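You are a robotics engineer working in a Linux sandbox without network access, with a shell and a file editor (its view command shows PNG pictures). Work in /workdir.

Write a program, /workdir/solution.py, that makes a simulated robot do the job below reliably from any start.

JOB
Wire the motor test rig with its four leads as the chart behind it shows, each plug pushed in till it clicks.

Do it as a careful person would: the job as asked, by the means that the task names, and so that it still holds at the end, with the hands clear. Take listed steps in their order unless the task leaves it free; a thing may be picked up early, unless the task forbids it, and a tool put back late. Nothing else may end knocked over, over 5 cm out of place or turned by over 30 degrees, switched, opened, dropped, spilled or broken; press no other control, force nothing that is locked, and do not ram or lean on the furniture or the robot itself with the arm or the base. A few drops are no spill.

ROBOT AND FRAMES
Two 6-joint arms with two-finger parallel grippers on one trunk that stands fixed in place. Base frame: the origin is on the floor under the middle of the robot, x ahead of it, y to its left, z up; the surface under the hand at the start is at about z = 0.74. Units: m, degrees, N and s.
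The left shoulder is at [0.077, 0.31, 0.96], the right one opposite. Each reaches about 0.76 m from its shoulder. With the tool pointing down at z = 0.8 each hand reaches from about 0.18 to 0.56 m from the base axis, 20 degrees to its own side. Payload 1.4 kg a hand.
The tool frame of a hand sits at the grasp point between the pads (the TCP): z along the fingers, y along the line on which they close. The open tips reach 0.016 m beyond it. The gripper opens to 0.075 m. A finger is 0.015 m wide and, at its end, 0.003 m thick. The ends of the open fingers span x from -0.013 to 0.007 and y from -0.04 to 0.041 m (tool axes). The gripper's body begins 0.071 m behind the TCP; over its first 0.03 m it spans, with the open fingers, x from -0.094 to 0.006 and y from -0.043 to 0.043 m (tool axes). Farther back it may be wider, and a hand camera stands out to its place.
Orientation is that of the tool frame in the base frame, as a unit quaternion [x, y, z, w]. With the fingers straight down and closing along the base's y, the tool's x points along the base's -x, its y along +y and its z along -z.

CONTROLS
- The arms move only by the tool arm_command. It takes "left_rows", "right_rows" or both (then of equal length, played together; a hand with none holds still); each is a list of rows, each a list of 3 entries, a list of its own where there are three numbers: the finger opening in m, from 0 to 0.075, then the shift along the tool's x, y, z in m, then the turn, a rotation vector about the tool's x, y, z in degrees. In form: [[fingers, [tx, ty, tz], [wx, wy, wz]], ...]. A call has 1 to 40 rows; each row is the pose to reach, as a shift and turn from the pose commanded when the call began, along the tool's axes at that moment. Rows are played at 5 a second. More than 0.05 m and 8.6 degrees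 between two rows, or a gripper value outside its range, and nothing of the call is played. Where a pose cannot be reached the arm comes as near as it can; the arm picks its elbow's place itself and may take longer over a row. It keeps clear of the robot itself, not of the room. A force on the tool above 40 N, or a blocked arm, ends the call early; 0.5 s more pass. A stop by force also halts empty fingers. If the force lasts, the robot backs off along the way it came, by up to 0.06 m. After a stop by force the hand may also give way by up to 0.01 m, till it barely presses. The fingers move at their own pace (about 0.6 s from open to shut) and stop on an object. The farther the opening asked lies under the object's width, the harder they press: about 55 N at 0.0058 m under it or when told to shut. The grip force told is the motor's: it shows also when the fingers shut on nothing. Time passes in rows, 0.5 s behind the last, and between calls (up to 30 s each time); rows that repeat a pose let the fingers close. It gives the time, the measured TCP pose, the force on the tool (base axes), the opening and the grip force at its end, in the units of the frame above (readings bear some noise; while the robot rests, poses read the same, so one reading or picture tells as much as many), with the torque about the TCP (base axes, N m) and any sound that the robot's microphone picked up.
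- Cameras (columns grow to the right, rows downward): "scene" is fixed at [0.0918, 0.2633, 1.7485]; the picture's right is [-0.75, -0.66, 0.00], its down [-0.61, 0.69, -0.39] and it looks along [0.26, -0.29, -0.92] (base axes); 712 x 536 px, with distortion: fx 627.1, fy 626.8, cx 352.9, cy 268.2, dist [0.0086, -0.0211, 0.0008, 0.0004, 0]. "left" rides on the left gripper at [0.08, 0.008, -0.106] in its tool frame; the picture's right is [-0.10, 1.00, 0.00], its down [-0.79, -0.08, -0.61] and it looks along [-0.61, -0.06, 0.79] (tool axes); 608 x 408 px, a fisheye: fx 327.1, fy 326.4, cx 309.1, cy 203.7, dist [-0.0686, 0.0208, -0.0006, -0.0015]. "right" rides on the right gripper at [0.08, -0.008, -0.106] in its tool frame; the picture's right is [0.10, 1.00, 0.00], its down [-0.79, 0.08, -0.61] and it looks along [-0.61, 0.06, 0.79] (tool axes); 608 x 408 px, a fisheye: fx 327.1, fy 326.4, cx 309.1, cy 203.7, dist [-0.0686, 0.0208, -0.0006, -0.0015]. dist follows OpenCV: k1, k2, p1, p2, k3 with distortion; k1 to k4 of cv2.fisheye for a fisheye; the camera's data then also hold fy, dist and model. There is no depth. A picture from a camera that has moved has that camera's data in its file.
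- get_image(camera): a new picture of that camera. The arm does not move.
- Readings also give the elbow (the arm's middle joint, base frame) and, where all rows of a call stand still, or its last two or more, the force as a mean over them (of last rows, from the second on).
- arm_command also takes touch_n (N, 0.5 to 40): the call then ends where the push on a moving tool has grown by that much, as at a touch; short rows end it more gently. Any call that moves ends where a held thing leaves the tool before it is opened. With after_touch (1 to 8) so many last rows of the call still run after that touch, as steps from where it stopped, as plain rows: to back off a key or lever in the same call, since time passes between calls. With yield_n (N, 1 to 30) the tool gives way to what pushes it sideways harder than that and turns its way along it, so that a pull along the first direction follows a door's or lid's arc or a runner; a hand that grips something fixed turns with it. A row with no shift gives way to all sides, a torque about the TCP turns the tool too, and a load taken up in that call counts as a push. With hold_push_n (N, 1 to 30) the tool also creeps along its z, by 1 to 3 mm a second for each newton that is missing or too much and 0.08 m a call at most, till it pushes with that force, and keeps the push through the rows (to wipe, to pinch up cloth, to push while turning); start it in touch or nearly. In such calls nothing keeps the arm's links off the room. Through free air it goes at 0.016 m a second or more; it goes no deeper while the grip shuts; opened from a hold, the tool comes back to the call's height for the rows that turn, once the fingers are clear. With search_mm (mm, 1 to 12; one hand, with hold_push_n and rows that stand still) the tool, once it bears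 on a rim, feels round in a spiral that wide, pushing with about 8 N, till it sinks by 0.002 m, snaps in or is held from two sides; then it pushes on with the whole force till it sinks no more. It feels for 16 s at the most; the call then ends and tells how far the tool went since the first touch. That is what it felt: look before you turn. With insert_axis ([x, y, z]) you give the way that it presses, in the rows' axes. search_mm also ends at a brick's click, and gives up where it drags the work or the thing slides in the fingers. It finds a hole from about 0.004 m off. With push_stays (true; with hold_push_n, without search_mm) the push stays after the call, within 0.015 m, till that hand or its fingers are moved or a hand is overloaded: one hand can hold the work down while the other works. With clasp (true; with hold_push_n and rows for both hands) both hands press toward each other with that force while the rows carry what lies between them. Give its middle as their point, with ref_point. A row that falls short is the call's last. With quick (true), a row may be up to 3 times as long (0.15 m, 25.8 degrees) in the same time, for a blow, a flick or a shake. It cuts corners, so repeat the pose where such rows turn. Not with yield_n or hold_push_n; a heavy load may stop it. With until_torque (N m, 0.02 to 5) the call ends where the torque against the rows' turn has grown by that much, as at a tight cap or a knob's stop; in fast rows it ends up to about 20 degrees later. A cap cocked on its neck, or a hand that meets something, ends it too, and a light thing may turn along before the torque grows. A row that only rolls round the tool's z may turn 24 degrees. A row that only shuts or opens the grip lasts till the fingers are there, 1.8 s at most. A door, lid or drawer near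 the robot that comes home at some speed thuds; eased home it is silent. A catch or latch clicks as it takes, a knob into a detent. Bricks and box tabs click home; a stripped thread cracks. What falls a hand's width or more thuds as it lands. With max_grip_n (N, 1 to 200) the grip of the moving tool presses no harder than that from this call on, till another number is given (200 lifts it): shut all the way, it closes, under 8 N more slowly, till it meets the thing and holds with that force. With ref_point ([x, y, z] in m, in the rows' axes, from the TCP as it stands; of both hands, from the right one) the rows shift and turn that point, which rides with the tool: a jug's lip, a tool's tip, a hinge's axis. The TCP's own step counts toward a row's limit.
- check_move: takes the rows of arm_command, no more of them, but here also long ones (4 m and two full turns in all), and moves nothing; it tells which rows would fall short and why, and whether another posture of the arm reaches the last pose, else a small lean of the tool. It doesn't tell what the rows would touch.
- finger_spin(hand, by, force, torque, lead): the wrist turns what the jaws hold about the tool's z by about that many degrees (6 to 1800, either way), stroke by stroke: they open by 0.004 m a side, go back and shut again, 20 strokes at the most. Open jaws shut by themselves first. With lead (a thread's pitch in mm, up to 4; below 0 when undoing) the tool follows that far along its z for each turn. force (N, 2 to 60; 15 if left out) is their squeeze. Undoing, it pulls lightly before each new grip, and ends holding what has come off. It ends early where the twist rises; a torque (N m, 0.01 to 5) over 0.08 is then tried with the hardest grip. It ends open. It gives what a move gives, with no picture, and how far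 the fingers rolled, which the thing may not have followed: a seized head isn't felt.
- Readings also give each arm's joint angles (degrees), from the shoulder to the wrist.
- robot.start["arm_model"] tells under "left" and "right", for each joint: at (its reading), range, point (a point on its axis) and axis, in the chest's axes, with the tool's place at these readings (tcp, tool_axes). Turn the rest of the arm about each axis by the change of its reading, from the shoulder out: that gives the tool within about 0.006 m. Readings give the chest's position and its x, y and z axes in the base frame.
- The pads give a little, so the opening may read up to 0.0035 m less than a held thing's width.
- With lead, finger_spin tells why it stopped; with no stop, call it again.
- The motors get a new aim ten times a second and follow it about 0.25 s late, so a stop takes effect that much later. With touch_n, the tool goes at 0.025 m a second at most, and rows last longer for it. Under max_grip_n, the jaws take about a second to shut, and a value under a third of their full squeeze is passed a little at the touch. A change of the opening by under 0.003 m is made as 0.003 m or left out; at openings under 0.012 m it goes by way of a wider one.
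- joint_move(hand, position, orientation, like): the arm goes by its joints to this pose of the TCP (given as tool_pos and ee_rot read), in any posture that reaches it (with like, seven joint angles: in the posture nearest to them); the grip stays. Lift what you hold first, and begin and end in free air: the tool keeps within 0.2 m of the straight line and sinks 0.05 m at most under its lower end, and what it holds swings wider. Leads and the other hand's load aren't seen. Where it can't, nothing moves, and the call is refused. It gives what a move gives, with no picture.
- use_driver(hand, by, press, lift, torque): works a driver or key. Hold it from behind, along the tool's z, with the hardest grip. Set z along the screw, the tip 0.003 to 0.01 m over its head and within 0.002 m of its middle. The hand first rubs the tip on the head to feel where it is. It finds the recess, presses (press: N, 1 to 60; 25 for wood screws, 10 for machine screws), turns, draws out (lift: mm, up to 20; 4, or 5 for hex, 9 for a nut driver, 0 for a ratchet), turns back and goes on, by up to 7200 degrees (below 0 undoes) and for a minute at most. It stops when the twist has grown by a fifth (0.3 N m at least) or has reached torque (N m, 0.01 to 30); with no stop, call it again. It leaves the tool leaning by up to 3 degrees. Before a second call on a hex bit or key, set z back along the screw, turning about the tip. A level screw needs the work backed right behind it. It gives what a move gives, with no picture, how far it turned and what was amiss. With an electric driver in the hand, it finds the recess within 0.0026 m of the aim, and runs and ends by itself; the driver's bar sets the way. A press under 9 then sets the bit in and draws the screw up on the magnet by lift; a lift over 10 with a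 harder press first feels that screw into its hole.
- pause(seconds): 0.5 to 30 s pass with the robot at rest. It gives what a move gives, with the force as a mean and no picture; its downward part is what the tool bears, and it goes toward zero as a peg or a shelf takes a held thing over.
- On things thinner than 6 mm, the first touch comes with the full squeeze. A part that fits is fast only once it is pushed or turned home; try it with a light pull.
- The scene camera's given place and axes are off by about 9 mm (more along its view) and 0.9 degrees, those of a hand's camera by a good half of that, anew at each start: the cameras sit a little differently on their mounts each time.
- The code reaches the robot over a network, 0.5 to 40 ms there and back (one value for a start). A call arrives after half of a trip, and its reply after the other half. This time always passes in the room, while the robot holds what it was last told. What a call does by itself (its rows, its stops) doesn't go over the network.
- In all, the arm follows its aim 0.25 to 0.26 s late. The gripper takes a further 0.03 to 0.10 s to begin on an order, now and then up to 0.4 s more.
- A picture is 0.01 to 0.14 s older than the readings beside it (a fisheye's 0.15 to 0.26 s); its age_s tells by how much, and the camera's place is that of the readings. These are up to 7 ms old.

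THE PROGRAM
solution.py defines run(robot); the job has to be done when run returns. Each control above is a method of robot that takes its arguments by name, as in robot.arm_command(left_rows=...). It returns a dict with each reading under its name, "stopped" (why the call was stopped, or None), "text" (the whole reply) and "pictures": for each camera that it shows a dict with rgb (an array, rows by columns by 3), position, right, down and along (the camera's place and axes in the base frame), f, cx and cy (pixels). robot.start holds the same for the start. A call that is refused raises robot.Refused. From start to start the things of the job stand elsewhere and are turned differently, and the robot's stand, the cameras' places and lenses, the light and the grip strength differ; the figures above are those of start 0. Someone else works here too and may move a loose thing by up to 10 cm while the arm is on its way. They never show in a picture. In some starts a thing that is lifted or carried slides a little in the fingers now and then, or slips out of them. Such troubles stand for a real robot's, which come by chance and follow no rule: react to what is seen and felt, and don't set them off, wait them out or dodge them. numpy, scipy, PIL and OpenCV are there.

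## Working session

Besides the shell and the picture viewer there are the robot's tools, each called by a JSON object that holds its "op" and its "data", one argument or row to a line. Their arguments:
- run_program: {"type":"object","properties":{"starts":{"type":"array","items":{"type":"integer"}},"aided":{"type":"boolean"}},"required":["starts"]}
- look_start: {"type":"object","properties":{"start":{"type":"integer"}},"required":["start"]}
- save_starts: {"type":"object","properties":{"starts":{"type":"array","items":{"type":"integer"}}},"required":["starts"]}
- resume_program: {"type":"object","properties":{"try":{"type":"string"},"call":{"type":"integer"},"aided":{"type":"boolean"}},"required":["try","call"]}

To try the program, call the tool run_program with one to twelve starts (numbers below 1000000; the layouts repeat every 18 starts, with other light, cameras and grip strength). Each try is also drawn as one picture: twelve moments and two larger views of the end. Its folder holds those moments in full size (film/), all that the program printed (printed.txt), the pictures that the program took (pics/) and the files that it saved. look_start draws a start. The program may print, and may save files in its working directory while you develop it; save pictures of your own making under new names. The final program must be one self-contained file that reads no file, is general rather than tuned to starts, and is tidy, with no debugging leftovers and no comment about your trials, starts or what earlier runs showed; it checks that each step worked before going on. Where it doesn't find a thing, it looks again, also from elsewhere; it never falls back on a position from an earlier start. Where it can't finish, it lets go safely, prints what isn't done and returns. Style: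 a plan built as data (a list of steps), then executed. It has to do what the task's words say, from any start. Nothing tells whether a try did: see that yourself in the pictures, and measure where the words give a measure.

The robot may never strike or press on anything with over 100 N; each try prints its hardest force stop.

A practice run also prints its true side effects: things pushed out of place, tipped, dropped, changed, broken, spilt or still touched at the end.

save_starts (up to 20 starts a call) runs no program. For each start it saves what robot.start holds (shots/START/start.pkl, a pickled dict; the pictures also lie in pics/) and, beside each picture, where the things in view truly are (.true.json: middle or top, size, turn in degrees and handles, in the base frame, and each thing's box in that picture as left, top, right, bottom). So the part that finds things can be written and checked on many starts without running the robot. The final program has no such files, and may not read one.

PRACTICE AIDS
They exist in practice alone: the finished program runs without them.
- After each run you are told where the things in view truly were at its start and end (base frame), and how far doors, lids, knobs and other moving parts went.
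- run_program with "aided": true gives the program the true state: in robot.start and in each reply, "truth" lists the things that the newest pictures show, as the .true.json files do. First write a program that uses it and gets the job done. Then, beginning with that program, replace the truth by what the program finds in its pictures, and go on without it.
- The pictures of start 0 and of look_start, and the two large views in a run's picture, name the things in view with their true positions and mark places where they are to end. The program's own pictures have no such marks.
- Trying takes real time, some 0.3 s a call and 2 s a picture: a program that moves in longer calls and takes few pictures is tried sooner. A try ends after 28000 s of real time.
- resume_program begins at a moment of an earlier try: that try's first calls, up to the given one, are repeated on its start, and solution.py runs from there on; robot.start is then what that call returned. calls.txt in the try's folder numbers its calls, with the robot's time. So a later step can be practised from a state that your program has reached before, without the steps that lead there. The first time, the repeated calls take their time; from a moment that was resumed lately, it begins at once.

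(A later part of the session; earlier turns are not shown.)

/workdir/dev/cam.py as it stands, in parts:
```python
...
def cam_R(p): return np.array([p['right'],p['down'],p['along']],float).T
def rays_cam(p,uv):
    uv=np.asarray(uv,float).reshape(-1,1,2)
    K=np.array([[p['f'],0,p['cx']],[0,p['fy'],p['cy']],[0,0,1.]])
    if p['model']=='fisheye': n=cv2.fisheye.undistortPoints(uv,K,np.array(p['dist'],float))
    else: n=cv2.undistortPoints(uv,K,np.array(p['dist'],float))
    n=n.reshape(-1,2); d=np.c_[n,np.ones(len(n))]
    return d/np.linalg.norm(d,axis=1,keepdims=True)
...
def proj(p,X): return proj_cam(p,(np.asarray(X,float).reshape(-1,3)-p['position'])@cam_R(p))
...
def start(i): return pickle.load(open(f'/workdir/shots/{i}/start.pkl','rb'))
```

View /workdir/view/a.png

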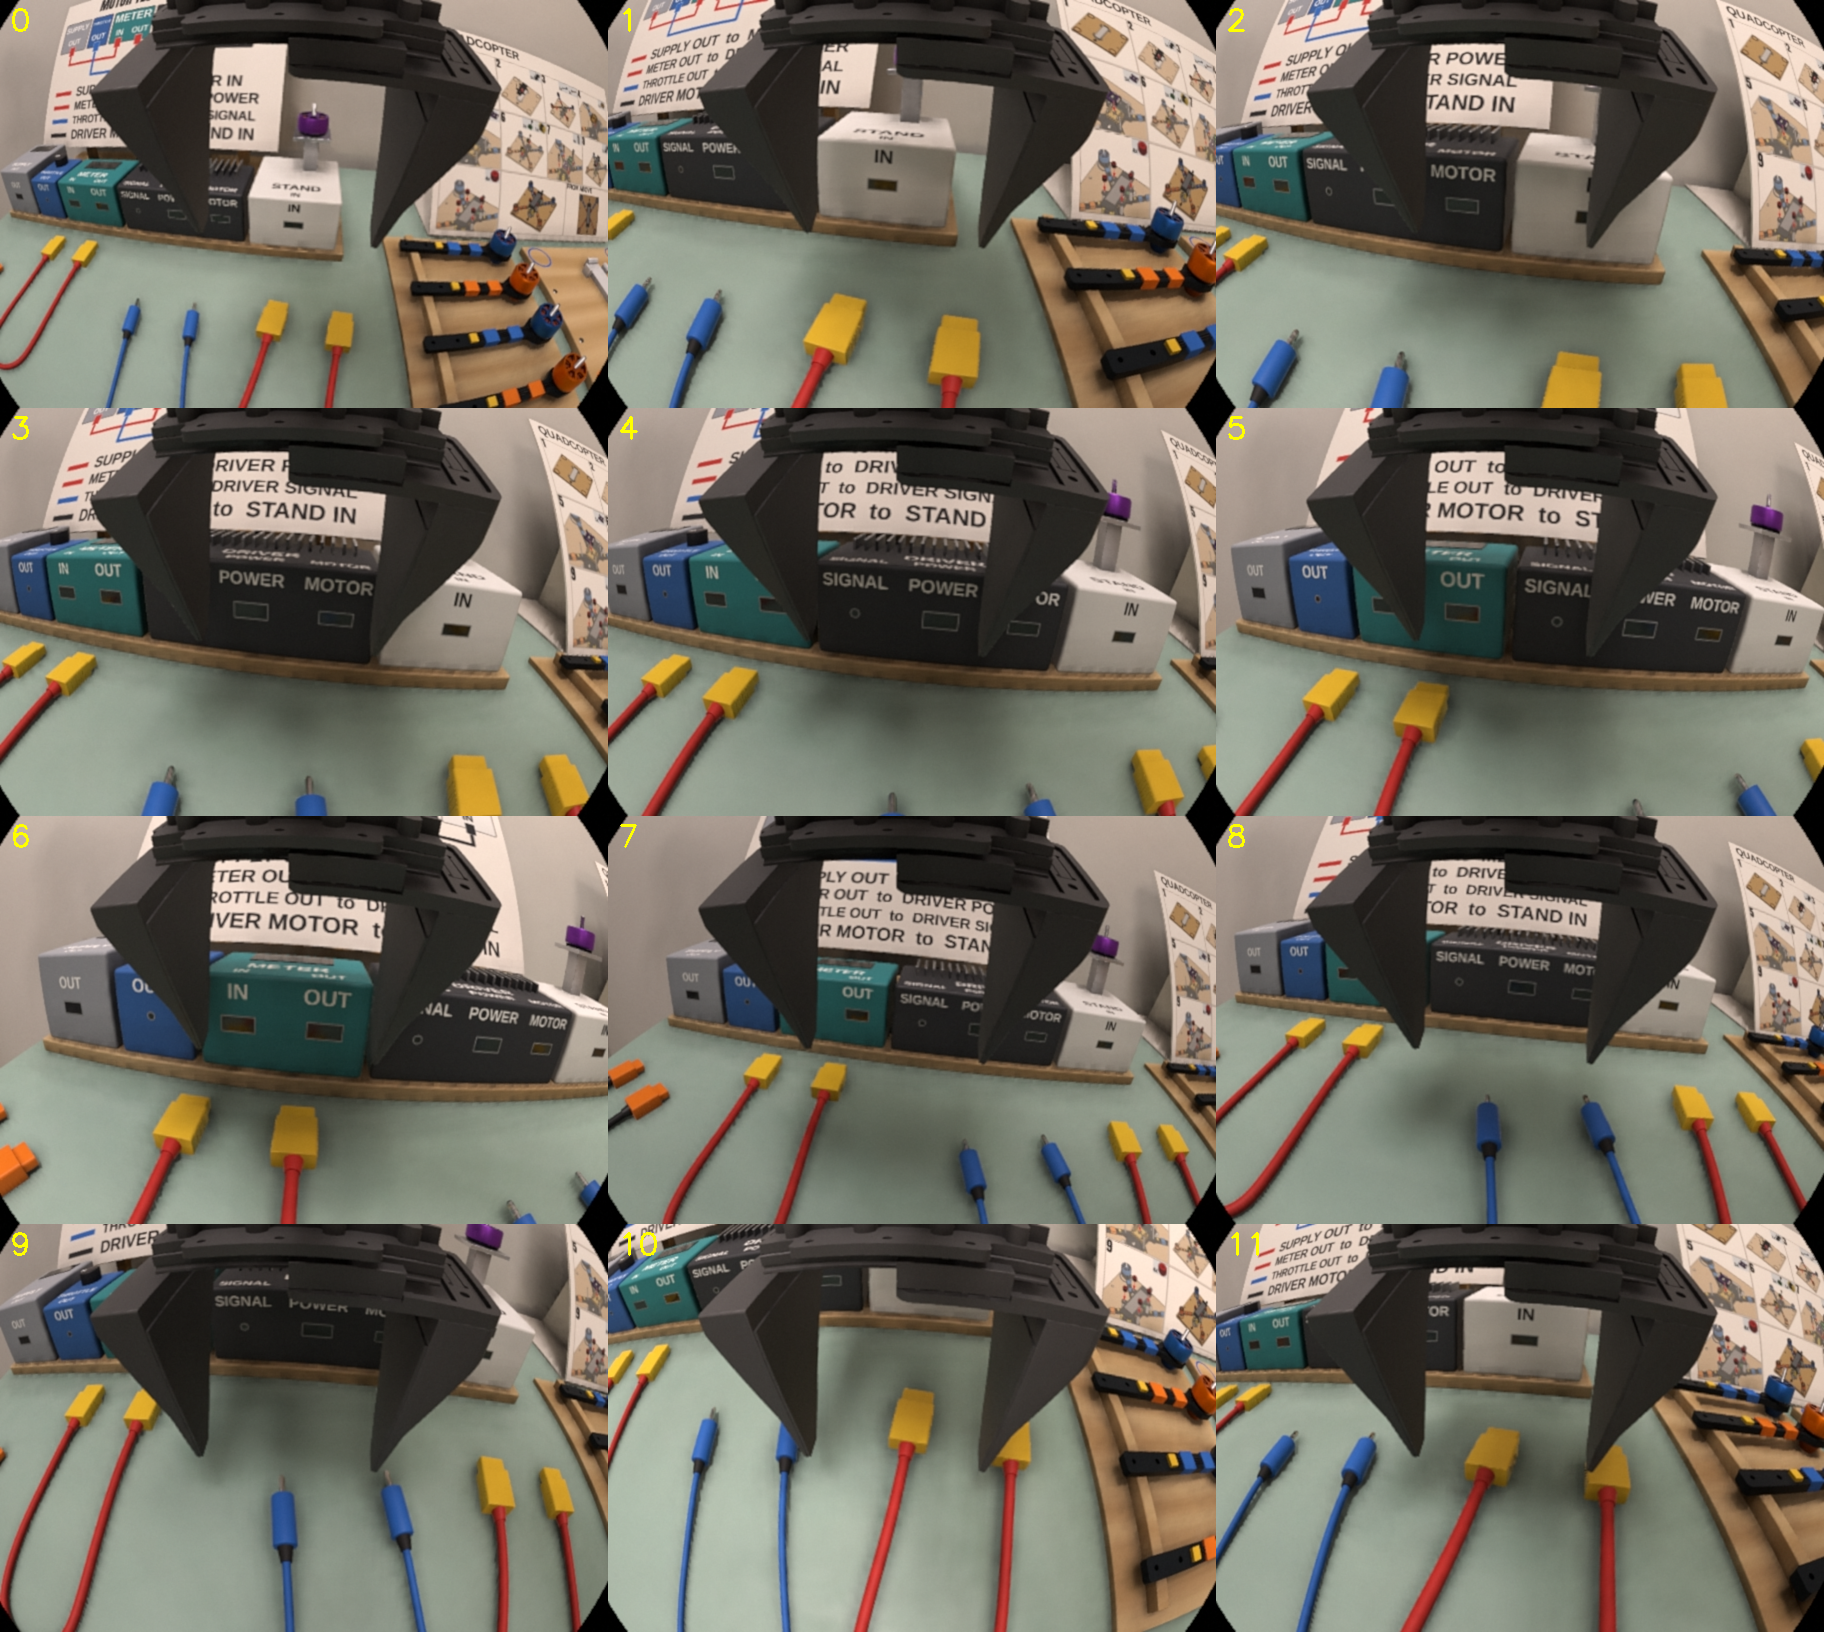

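View /workdir/view/b.png

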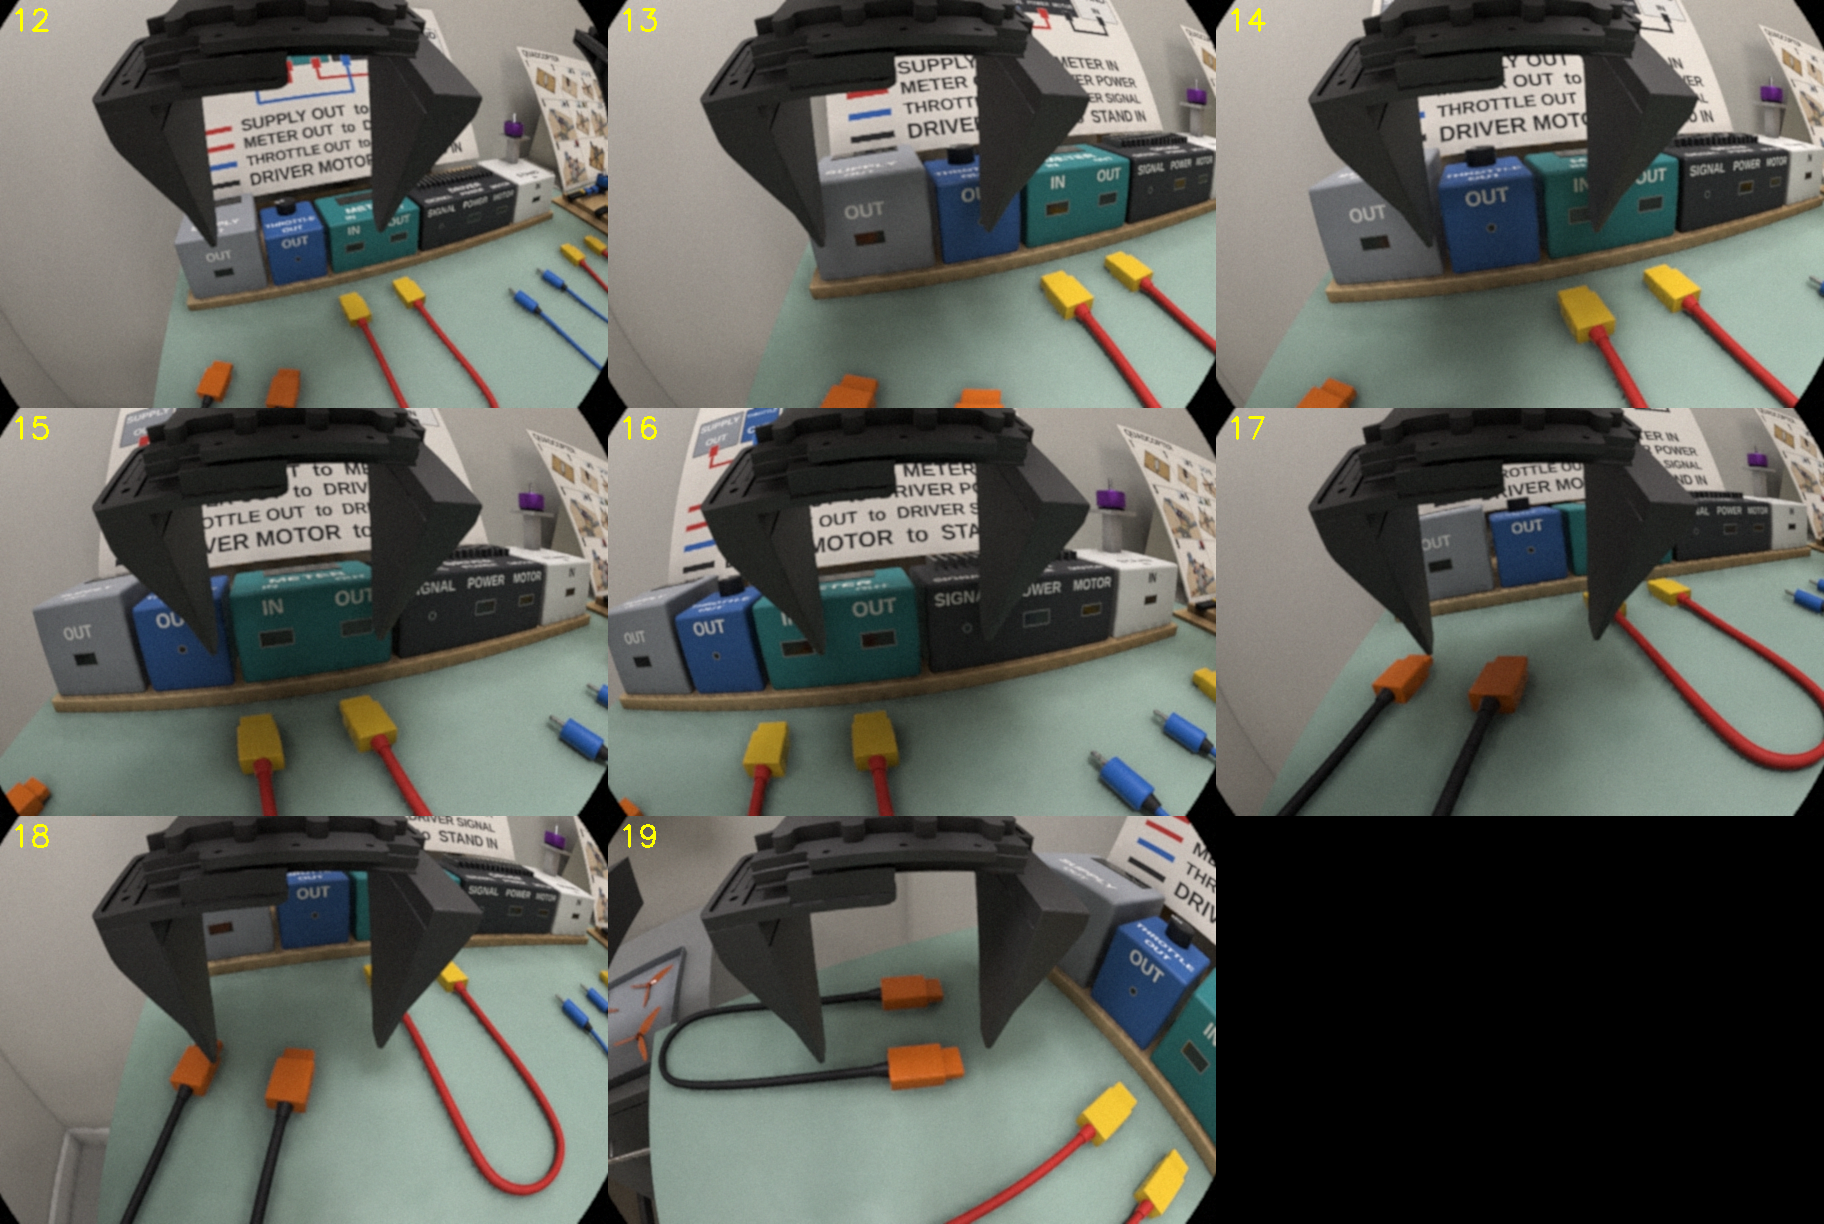

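```bash
cd /workdir; python3 -c "
import pickle,cv2,numpy as np
L=pickle.load(open('runs/004_start0/log.pkl','rb'))
ims=[e['r']['pictures'][e['side']]['rgb'][::-1,::-1,::-1].copy() for e in L]
def c(k,x,y,g=1.0,w=50,h=35):
    a=cv2.resize(ims[k][y-h:y+h,x-w:x+w],None,fx=6,fy=6,interpolation=cv2.INTER_CUBIC)
    return np.clip(a*g,0,255).astype(np.uint8)
T=[c(1,275,185),c(2,247,205,2.5),c(3,250,202,2.5),c(4,247,205,2.5),c(6,238,208,2),c(6,325,215,2),c(14,275,228,1.8),c(13,262,238,1.5),c(19,325,250,1.3),c(1,230,325),c(2,85,360),c(6,30,352)]
cv2.imwrite('view/a.png',np.vstack([np.hstack(T[k:k+3]) for k in (0,3,6,9)]))
" 2>&1 | tail -3; sed -i 's/x-w:x+w/x-w:x+w/' /dev/null
```

```text
    a=cv2.resize(ims[k][y-h:y+h,x-w:x+w],None,fx=6,fy=6,interpolation=cv2.INTER_CUBIC)
cv2.error: OpenCV(4.12.0) /io/opencv/modules/imgproc/src/resize.cpp:4208: error: (-215:Assertion failed) !ssize.empty() in function 'resize'
sed: couldn't edit /dev/null: not a regular file
```

```bash
cd /workdir; python3 -c "
import pickle,cv2,numpy as np
L=pickle.load(open('runs/004_start0/log.pkl','rb'))
ims=[e['r']['pictures'][e['side']]['rgb'][::-1,::-1,::-1].copy() for e in L]
def c(k,x,y,g=1.0,w=50,h=35):
    a=cv2.resize(ims[k][y-h:y+h,x-w:x+w],None,fx=6,fy=6,interpolation=cv2.INTER_CUBIC)
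    return np.clip(a*g,0,255).astype(np.uint8)
T=[c(1,275,185),c(2,247,205,2.5),c(3,250,202,2.5),c(4,247,205,2.5),c(6,238,208,2),c(6,325,215,2),c(14,275,228,1.8),c(13,262,238,1.5),c(19,325,250,1.3),c(1,230,325),c(2,85,360),c(6,50,352)]
cv2.imwrite('view/a.png',np.vstack([np.hstack(T[k:k+3]) for k in (0,3,6,9)]))
" 2>&1 | tail -3
```

```text
(no output)
```

View /workdir/view/a.png

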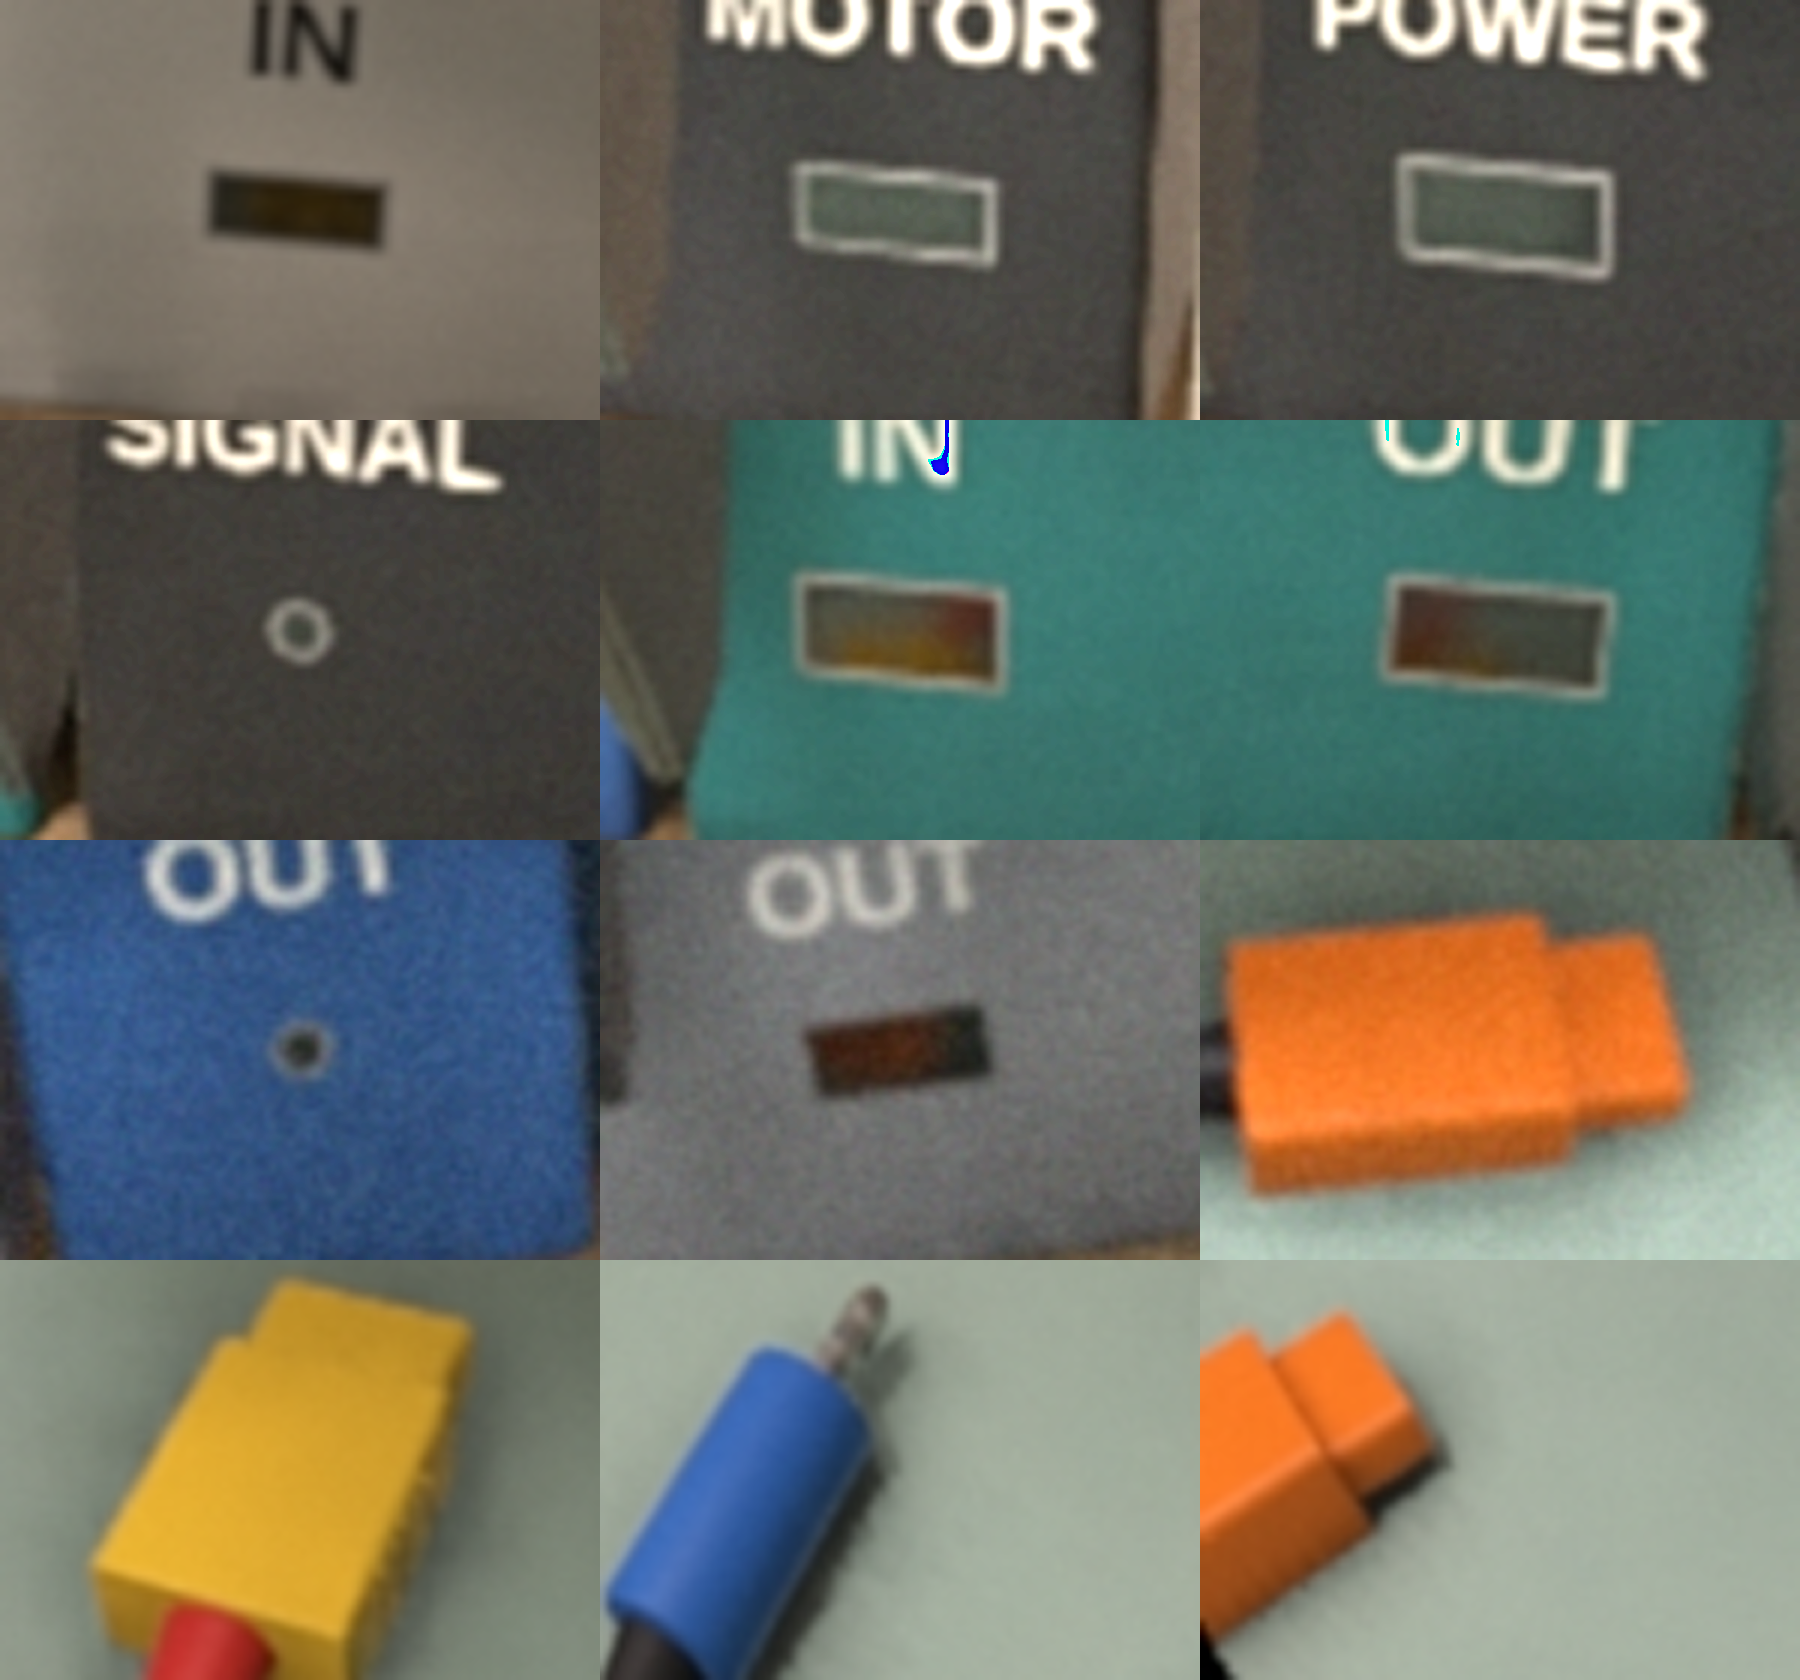

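```bash
cd /workdir/dev; cat > rect0.py <<'EOF'
from cam import *
L=pickle.load(open('../runs/004_start0/log.pkl','rb'))
P=[e['r']['pictures'][e['side']] for e in L]
def face(p,x=0.487,y0=0.26,y1=-0.33,z0=0.84,z1=0.72,res=0.0004):
    ys=np.arange(y0,y1,-res); zs=np.arange(z0,z1,-res)
    Z,Y=np.meshgrid(zs,ys,indexing='ij')
    uv=proj(p,np.c_[np.full(Z.size,x),Y.ravel(),Z.ravel()]).reshape(*Z.shape,2).astype(np.float32)
    return cv2.remap(p['rgb'],uv[...,0],uv[...,1],cv2.INTER_CUBIC)[...,::-1].copy()
ims=[face(P[k]) for k in (0,3,5,7,12,15)]
for im in ims:
    for y in np.arange(-0.3,0.26,0.05):
        c=int(round((0.26-y)/0.0004)); cv2.line(im,(c,0),(c,15),(0,255,255),1); cv2.putText(im,f'{y:.2f}',(c,28),0,0.45,(0,255,255))
    for z in np.arange(0.74,0.84,0.02):
        c=int(round((0.84-z)/0.0004)); cv2.line(im,(0,c),(25,c),(0,255,255),1); cv2.putText(im,f'{z:.2f}',(25,c),0,0.45,(0,255,255))
cv2.imwrite('../view/a.png',np.vstack(ims))
EOF
python3 rect0.py
```

```text
(no output)
```

View /workdir/view/a.png

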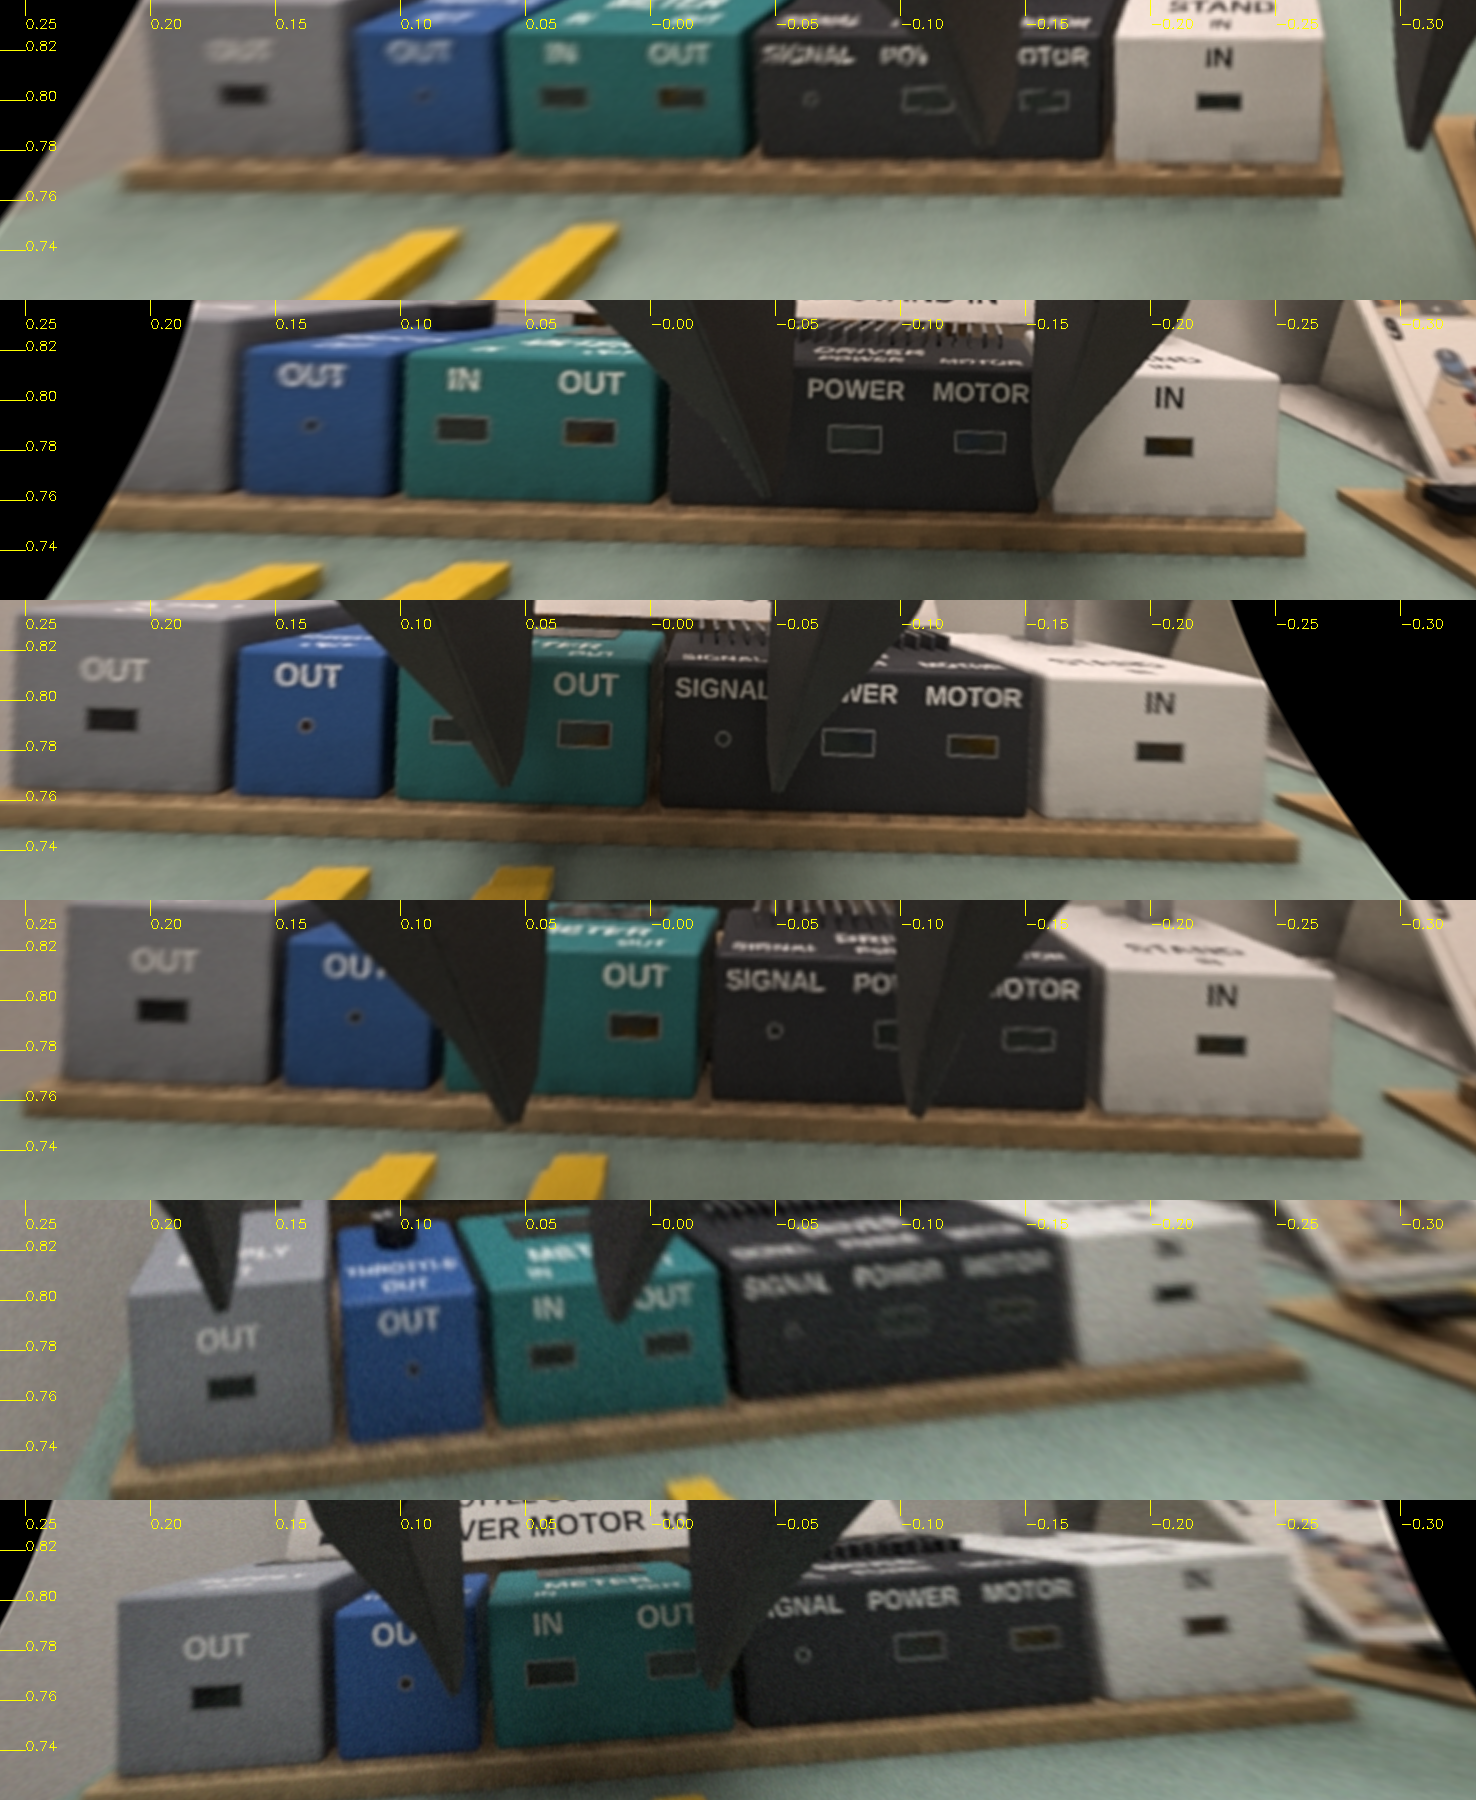

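```bash
cd /workdir/dev; cat > tri0.py <<'EOF'
from cam import *
obs={'TL':{12:(452,81),14:(104,166),11:(101,154),9:(108,180),0:(28,163),17:(516,93),5:(460,123)},
'TR':{12:(642,136),14:(308,51),11:(296,55),9:(322,46),17:(695,119),5:(629,166)},
'BR':{14:(373,213),11:(361,217),9:(386,205),0:(318,117),13:(572,357)},
'BL':{12:(385,231),14:(217,368),11:(215,368),9:(222,369),0:(148,283),17:(452,238)},
'standTFR':{12:(469,418),17:(580,407),5:(475,441),4:(515,419)},
'supTFL':{12:(322,233),17:(385,245),14:(293,401),11:(293,401),9:(290,409)},
'baseFR':{12:(467,474),17:(577,457),5:(466,490),13:(533,452),4:(513,458)},
'baseFL':{14:(294,447),11:(292,446),9:(291,446),6:(220,447),0:(192,345),15:(195,437)},
}
for n,o in obs.items():
    A=np.zeros((3,3));b=np.zeros(3);rs=[]
    for i,uv in o.items():
        p=start(i)['pictures']['scene']; d=(rays_cam(p,[uv])@cam_R(p).T)[0]; M=np.eye(3)-np.outer(d,d); A+=M;b+=M@p['position'];rs.append((M,p['position']))
    X=np.linalg.solve(A,b); print(n,X.round(3),[round(np.linalg.norm(M@(X-o))*1000) for M,o in rs])
EOF
python3 tri0.py; fc-list 2>/dev/null | head; python3 -c "
import PIL; from PIL import ImageFont, features; print(PIL.__version__, features.check('freetype2'), ImageFont.load_default(20))"; which gcc g++
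```

```text
TL [0.711 0.214 1.055] [5, 5, 26, 8, 8, 16, 26]
TR [ 0.707 -0.194  1.062] [16, 11, 25, 17, 38, 28]
BR [ 0.594 -0.204  0.811] [8, 30, 15, 14, 20]
BL [0.594 0.213 0.817] [5, 2, 20, 14, 14, 11]
standTFR [ 0.531 -0.232  0.757] [7, 16, 14, 7]
supTFL [0.482 0.226 0.822] [8, 6, 5, 13, 14]
baseFR [ 0.499 -0.276  0.73 ] [3, 13, 14, 7, 6]
baseFL [0.489 0.225 0.738] [8, 12, 15, 1, 4, 13]
12.3.0 True <PIL.ImageFont.FreeTypeFont object at 0x7f3eb1b99940>which: no gcc in (/usr/local/sbin:/usr/local/bin:/usr/sbin:/usr/bin:/sbin:/bin)
which: no g++ in (/usr/local/sbin:/usr/local/bin:/usr/sbin:/usr/bin:/sbin:/bin)
```

```bash
cd /workdir/dev; cat > boot.py <<'EOF'
from cam import *
from scipy.optimize import least_squares
from scipy.spatial.transform import Rotation as Rot
L=pickle.load(open('../runs/004_start0/log.pkl','rb'))
P=[e['r']['pictures'][e['side']] for e in L]
N=None
obs={0:([(243,95),(424,96),(564,97),(682,97),(811,99),(926,100),(1044,101),(1219,101)],[(240,50),(419,52),(562,53),(679,53),(808,55),N,N,(1219,57)]),
3:([N,(311,425),(463,429),(590,433),N,(855,439),(980,442),(1169,446)],[N,(312,375),(463,379),(591,383),N,(856,389),(981,392),(1169,398)]),
5:([(112,720),(306,726),N,(584,734),(723,739),(849,743),(973,746),(1160,752)],[(114,670),(308,675),N,(586,685),N,N,(974,697),(1159,703)]),
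7:([(163,1011),(355,1017),N,(635,1026),(774,1030),N,(1029,1039),(1221,1045)],[(164,960),N,N,(636,976),(775,980),N,N,(1222,996)]),
12:([(232,1387),(413,1369),(553,1355),(668,1344),(793,1330),(906,1320),(1011,1310),(1174,1293)],[(228,1338),(409,1321),(548,1308),N,(787,1284),(899,1273),(1006,1265),(1169,1248)]),
15:([(217,1696),(406,1683),(551,1672),(673,1664),(803,1655),(920,1646),(1035,1637),(1206,1625)],[(216,1647),N,(548,1623),N,N,(913,1597),(1028,1589),(1198,1578)])}
O=[]
for n,(k,(s,l)) in enumerate(obs.items()):
    for j,q in enumerate(s+l):
        if q: O.append((n,j,proj(P[k],[0.487,0.26-0.0004*q[0],0.84-0.0004*(q[1]-300*n)])[0]))
ks=list(obs)
org=np.array([0.487,-0.035,0.74])
def moved(p,x):
    q=dict(p); R=Rot.from_rotvec(x[:3]).as_matrix()@cam_R(p); q['right'],q['down'],q['along']=R.T; q['position']=p['position']-org+x[3:6]; return q
def pts(x):
    ys=np.r_[0.2085,x[:6],-0.2085]; return np.array([[0,y,0.04] for y in ys]+[[0,y,0.04+x[6]] for y in ys])
def res(x):
    X=pts(x); c=[moved(P[k],x[7+6*n:13+6*n]) for n,k in enumerate(ks)]
    return np.concatenate([proj(c[n],X[j])[0]-uv for n,j,uv in O]+[x[7+6*n:13+6*n]/np.r_[[0.08]*3,[0.01]*3]*0.3 for n in range(6)])
x0=np.r_[0.1315,0.0715,0.0215,-0.0335,-0.0835,-0.1335,0.02,np.zeros(36)]
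r=least_squares(res,x0); print(r.x[:7].round(4),np.sqrt(np.mean(r.fun**2)))
for n in range(6): print(np.degrees(r.x[7+6*n:10+6*n]).round(1),(r.x[10+6*n:13+6*n]*1000).round(1))
C=[moved(P[k],r.x[7+6*n:13+6*n]) for n,k in enumerate(ks)]
pickle.dump(C,open('boot.pkl','wb'))
def plane(p,o,u,v,w,h,res):
    a,b=np.meshgrid(np.arange(0,w,res),np.arange(0,h,res))
    X=np.array(o)+a.ravel()[:,None]*np.array(u)+b.ravel()[:,None]*np.array(v)
    uv=proj(p,X).reshape(*a.shape,2).astype(np.float32)
    return cv2.remap(p['rgb'],uv[...,0],uv[...,1],cv2.INTER_CUBIC)[...,::-1].copy()
ims=[plane(c,[0,0.28,0.1],[0,-1,0],[0,0,-1],0.56,0.11,0.0004) for c in C]
for im in ims:
    for y in np.arange(-0.25,0.26,0.05):
        c=int(round((0.28-y)/0.0004)); cv2.line(im,(c,0),(c,15),(0,255,255),1); cv2.putText(im,f'{y:.2f}',(c,28),0,0.45,(0,255,255))
    for z in np.arange(0,0.1,0.02):
        c=int(round((0.1-z)/0.0004)); cv2.line(im,(0,c),(25,c),(0,255,255),1); cv2.putText(im,f'{z:.2f}',(25,c),0,0.45,(0,255,255))
cv2.imwrite('../view/a.png',np.vstack(ims))
EOF
python3 boot.py
```

```text
[ 0.1326  0.073   0.0226 -0.0325 -0.0829 -0.1328  0.0198] 0.2419028160975325
[-0.6  3.5 -0.4] [-10.4 -13.5  10.2]
[-1.6  0.  -0.4] [ -0.1 -32.8  -3.2]
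[-2.  -0.9 -0.5] [ -0.6 -34.4  -7.8]
[-1.9  0.4  0. ] [  4.6 -14.2  -7.5]
[ 3.9 -2.7 -2.6] [-20.5   3.8   5.2]
[ 3.5 -4.6 -1.3] [-11.4  -2.   -2.8]
```

View /workdir/view/a.png

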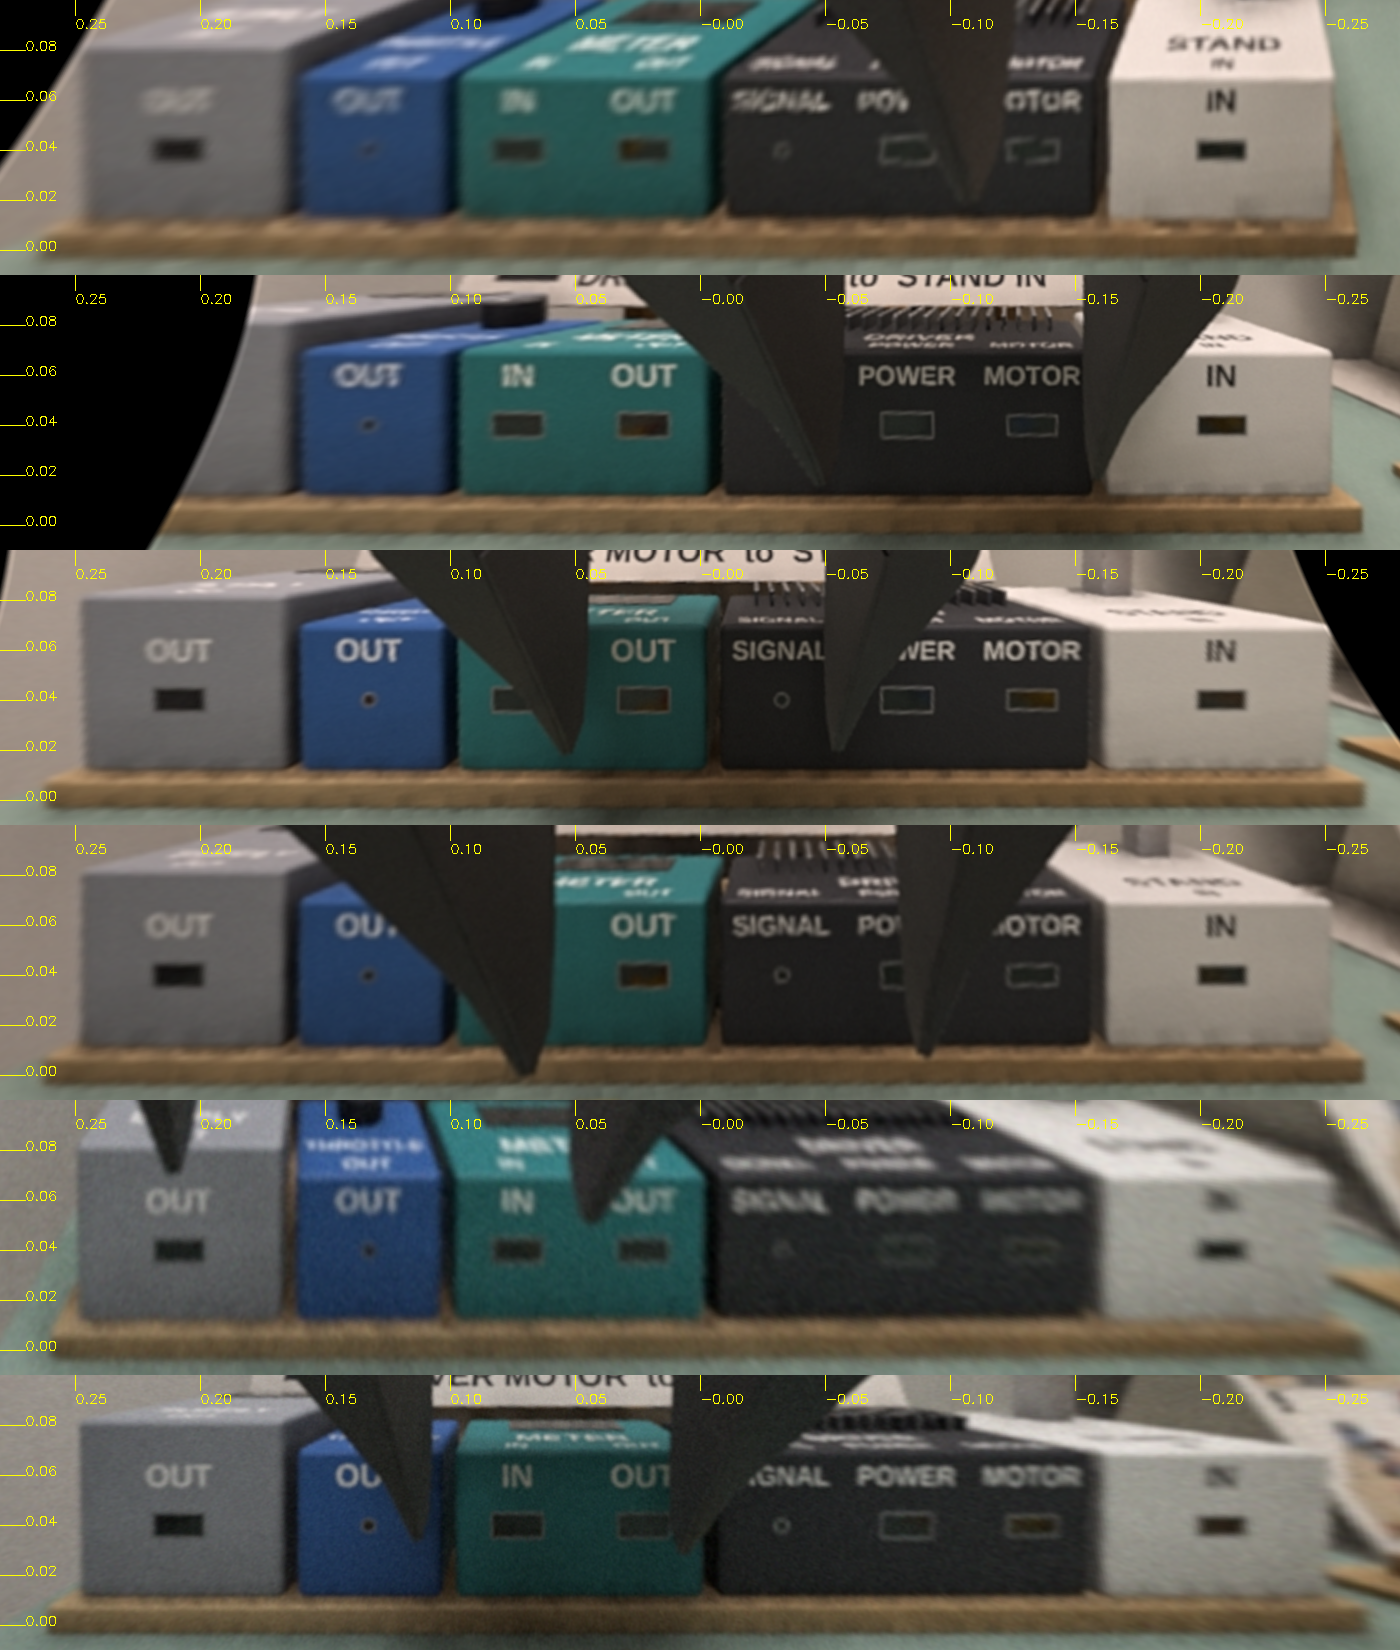

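```bash
cd /workdir/dev; cat > boot2.py <<'EOF'
from cam import *
C=pickle.load(open('boot.pkl','rb'))
for c in C: c['position']=c['position']*0.993+[0,0.002,0.0003]
def plane(p,o,u,v,w,h,res):
    a,b=np.meshgrid(np.arange(0,w,res),np.arange(0,h,res))
    X=np.array(o)+a.ravel()[:,None]*np.array(u)+b.ravel()[:,None]*np.array(v)
    uv=proj(p,X).reshape(*a.shape,2).astype(np.float32)
    return cv2.remap(p['rgb'],uv[...,0],uv[...,1],cv2.INTER_CUBIC)[...,::-1].copy()
from scipy.optimize import least_squares
from scipy.spatial.transform import Rotation as Rot
# scene cameras of a few starts, posed from hand-picked corners
def scene(i,org,pts):
    p=dict(start(i)['pictures']['scene'])
    def mv(x):
        q=dict(p); R=Rot.from_rotvec(x[:3]).as_matrix()@cam_R(p); q['right'],q['down'],q['along']=R.T; q['position']=p['position']-org+x[3:]; return q
    if not pts: return mv(np.zeros(6))
    X=np.array([a for a,b in pts]); U=np.array([b for a,b in pts])
    r=least_squares(lambda x:np.r_[(proj(mv(x),X)-U).ravel(),x/np.r_[[0.015]*3,[0.009]*3]],np.zeros(6)); print(i,r.fun.round(1)); return mv(r.x)
org=np.array([0.487,-0.035,0.74])
ims=[]
for i,o in ((8,[0.474,-0.025,0.74]),(10,[0.487,-0.035,0.74])):
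    s=scene(i,np.array(o),[])
    ims.append(plane(s,[0.13,0.28,0.069],[0,-1,0],[-1,0,0],0.56,0.16,0.0004))
for im in ims:
    for y in np.arange(-0.25,0.26,0.05):
        c=int(round((0.28-y)/0.0004)); cv2.line(im,(c,0),(c,15),(0,255,255),1); cv2.putText(im,f'{y:.2f}',(c,28),0,0.45,(0,255,255))
    for z in np.arange(0,0.13,0.02):
        c=int(round((0.13-z)/0.0004)); cv2.line(im,(0,c),(25,c),(0,255,255),1); cv2.putText(im,f'{z:.2f}',(25,c),0,0.45,(0,255,255))
t=np.radians(25); up=np.array([np.sin(t),0,np.cos(t)]); o=np.array([0.108,0.28,0.075])+0.3*up
ch=[plane(p,o,[0,-1,0],-up,0.56,0.32,0.0008) for p in (scene(9,org,[]),scene(12,org,[]),C[2],C[4],C[0],C[5])]
cv2.imwrite('../view/a.png',np.vstack(ims+[np.hstack(ch[k:k+2]) for k in (0,2,4)]))
EOF
python3 boot2.py
```

```text
(no output)
```

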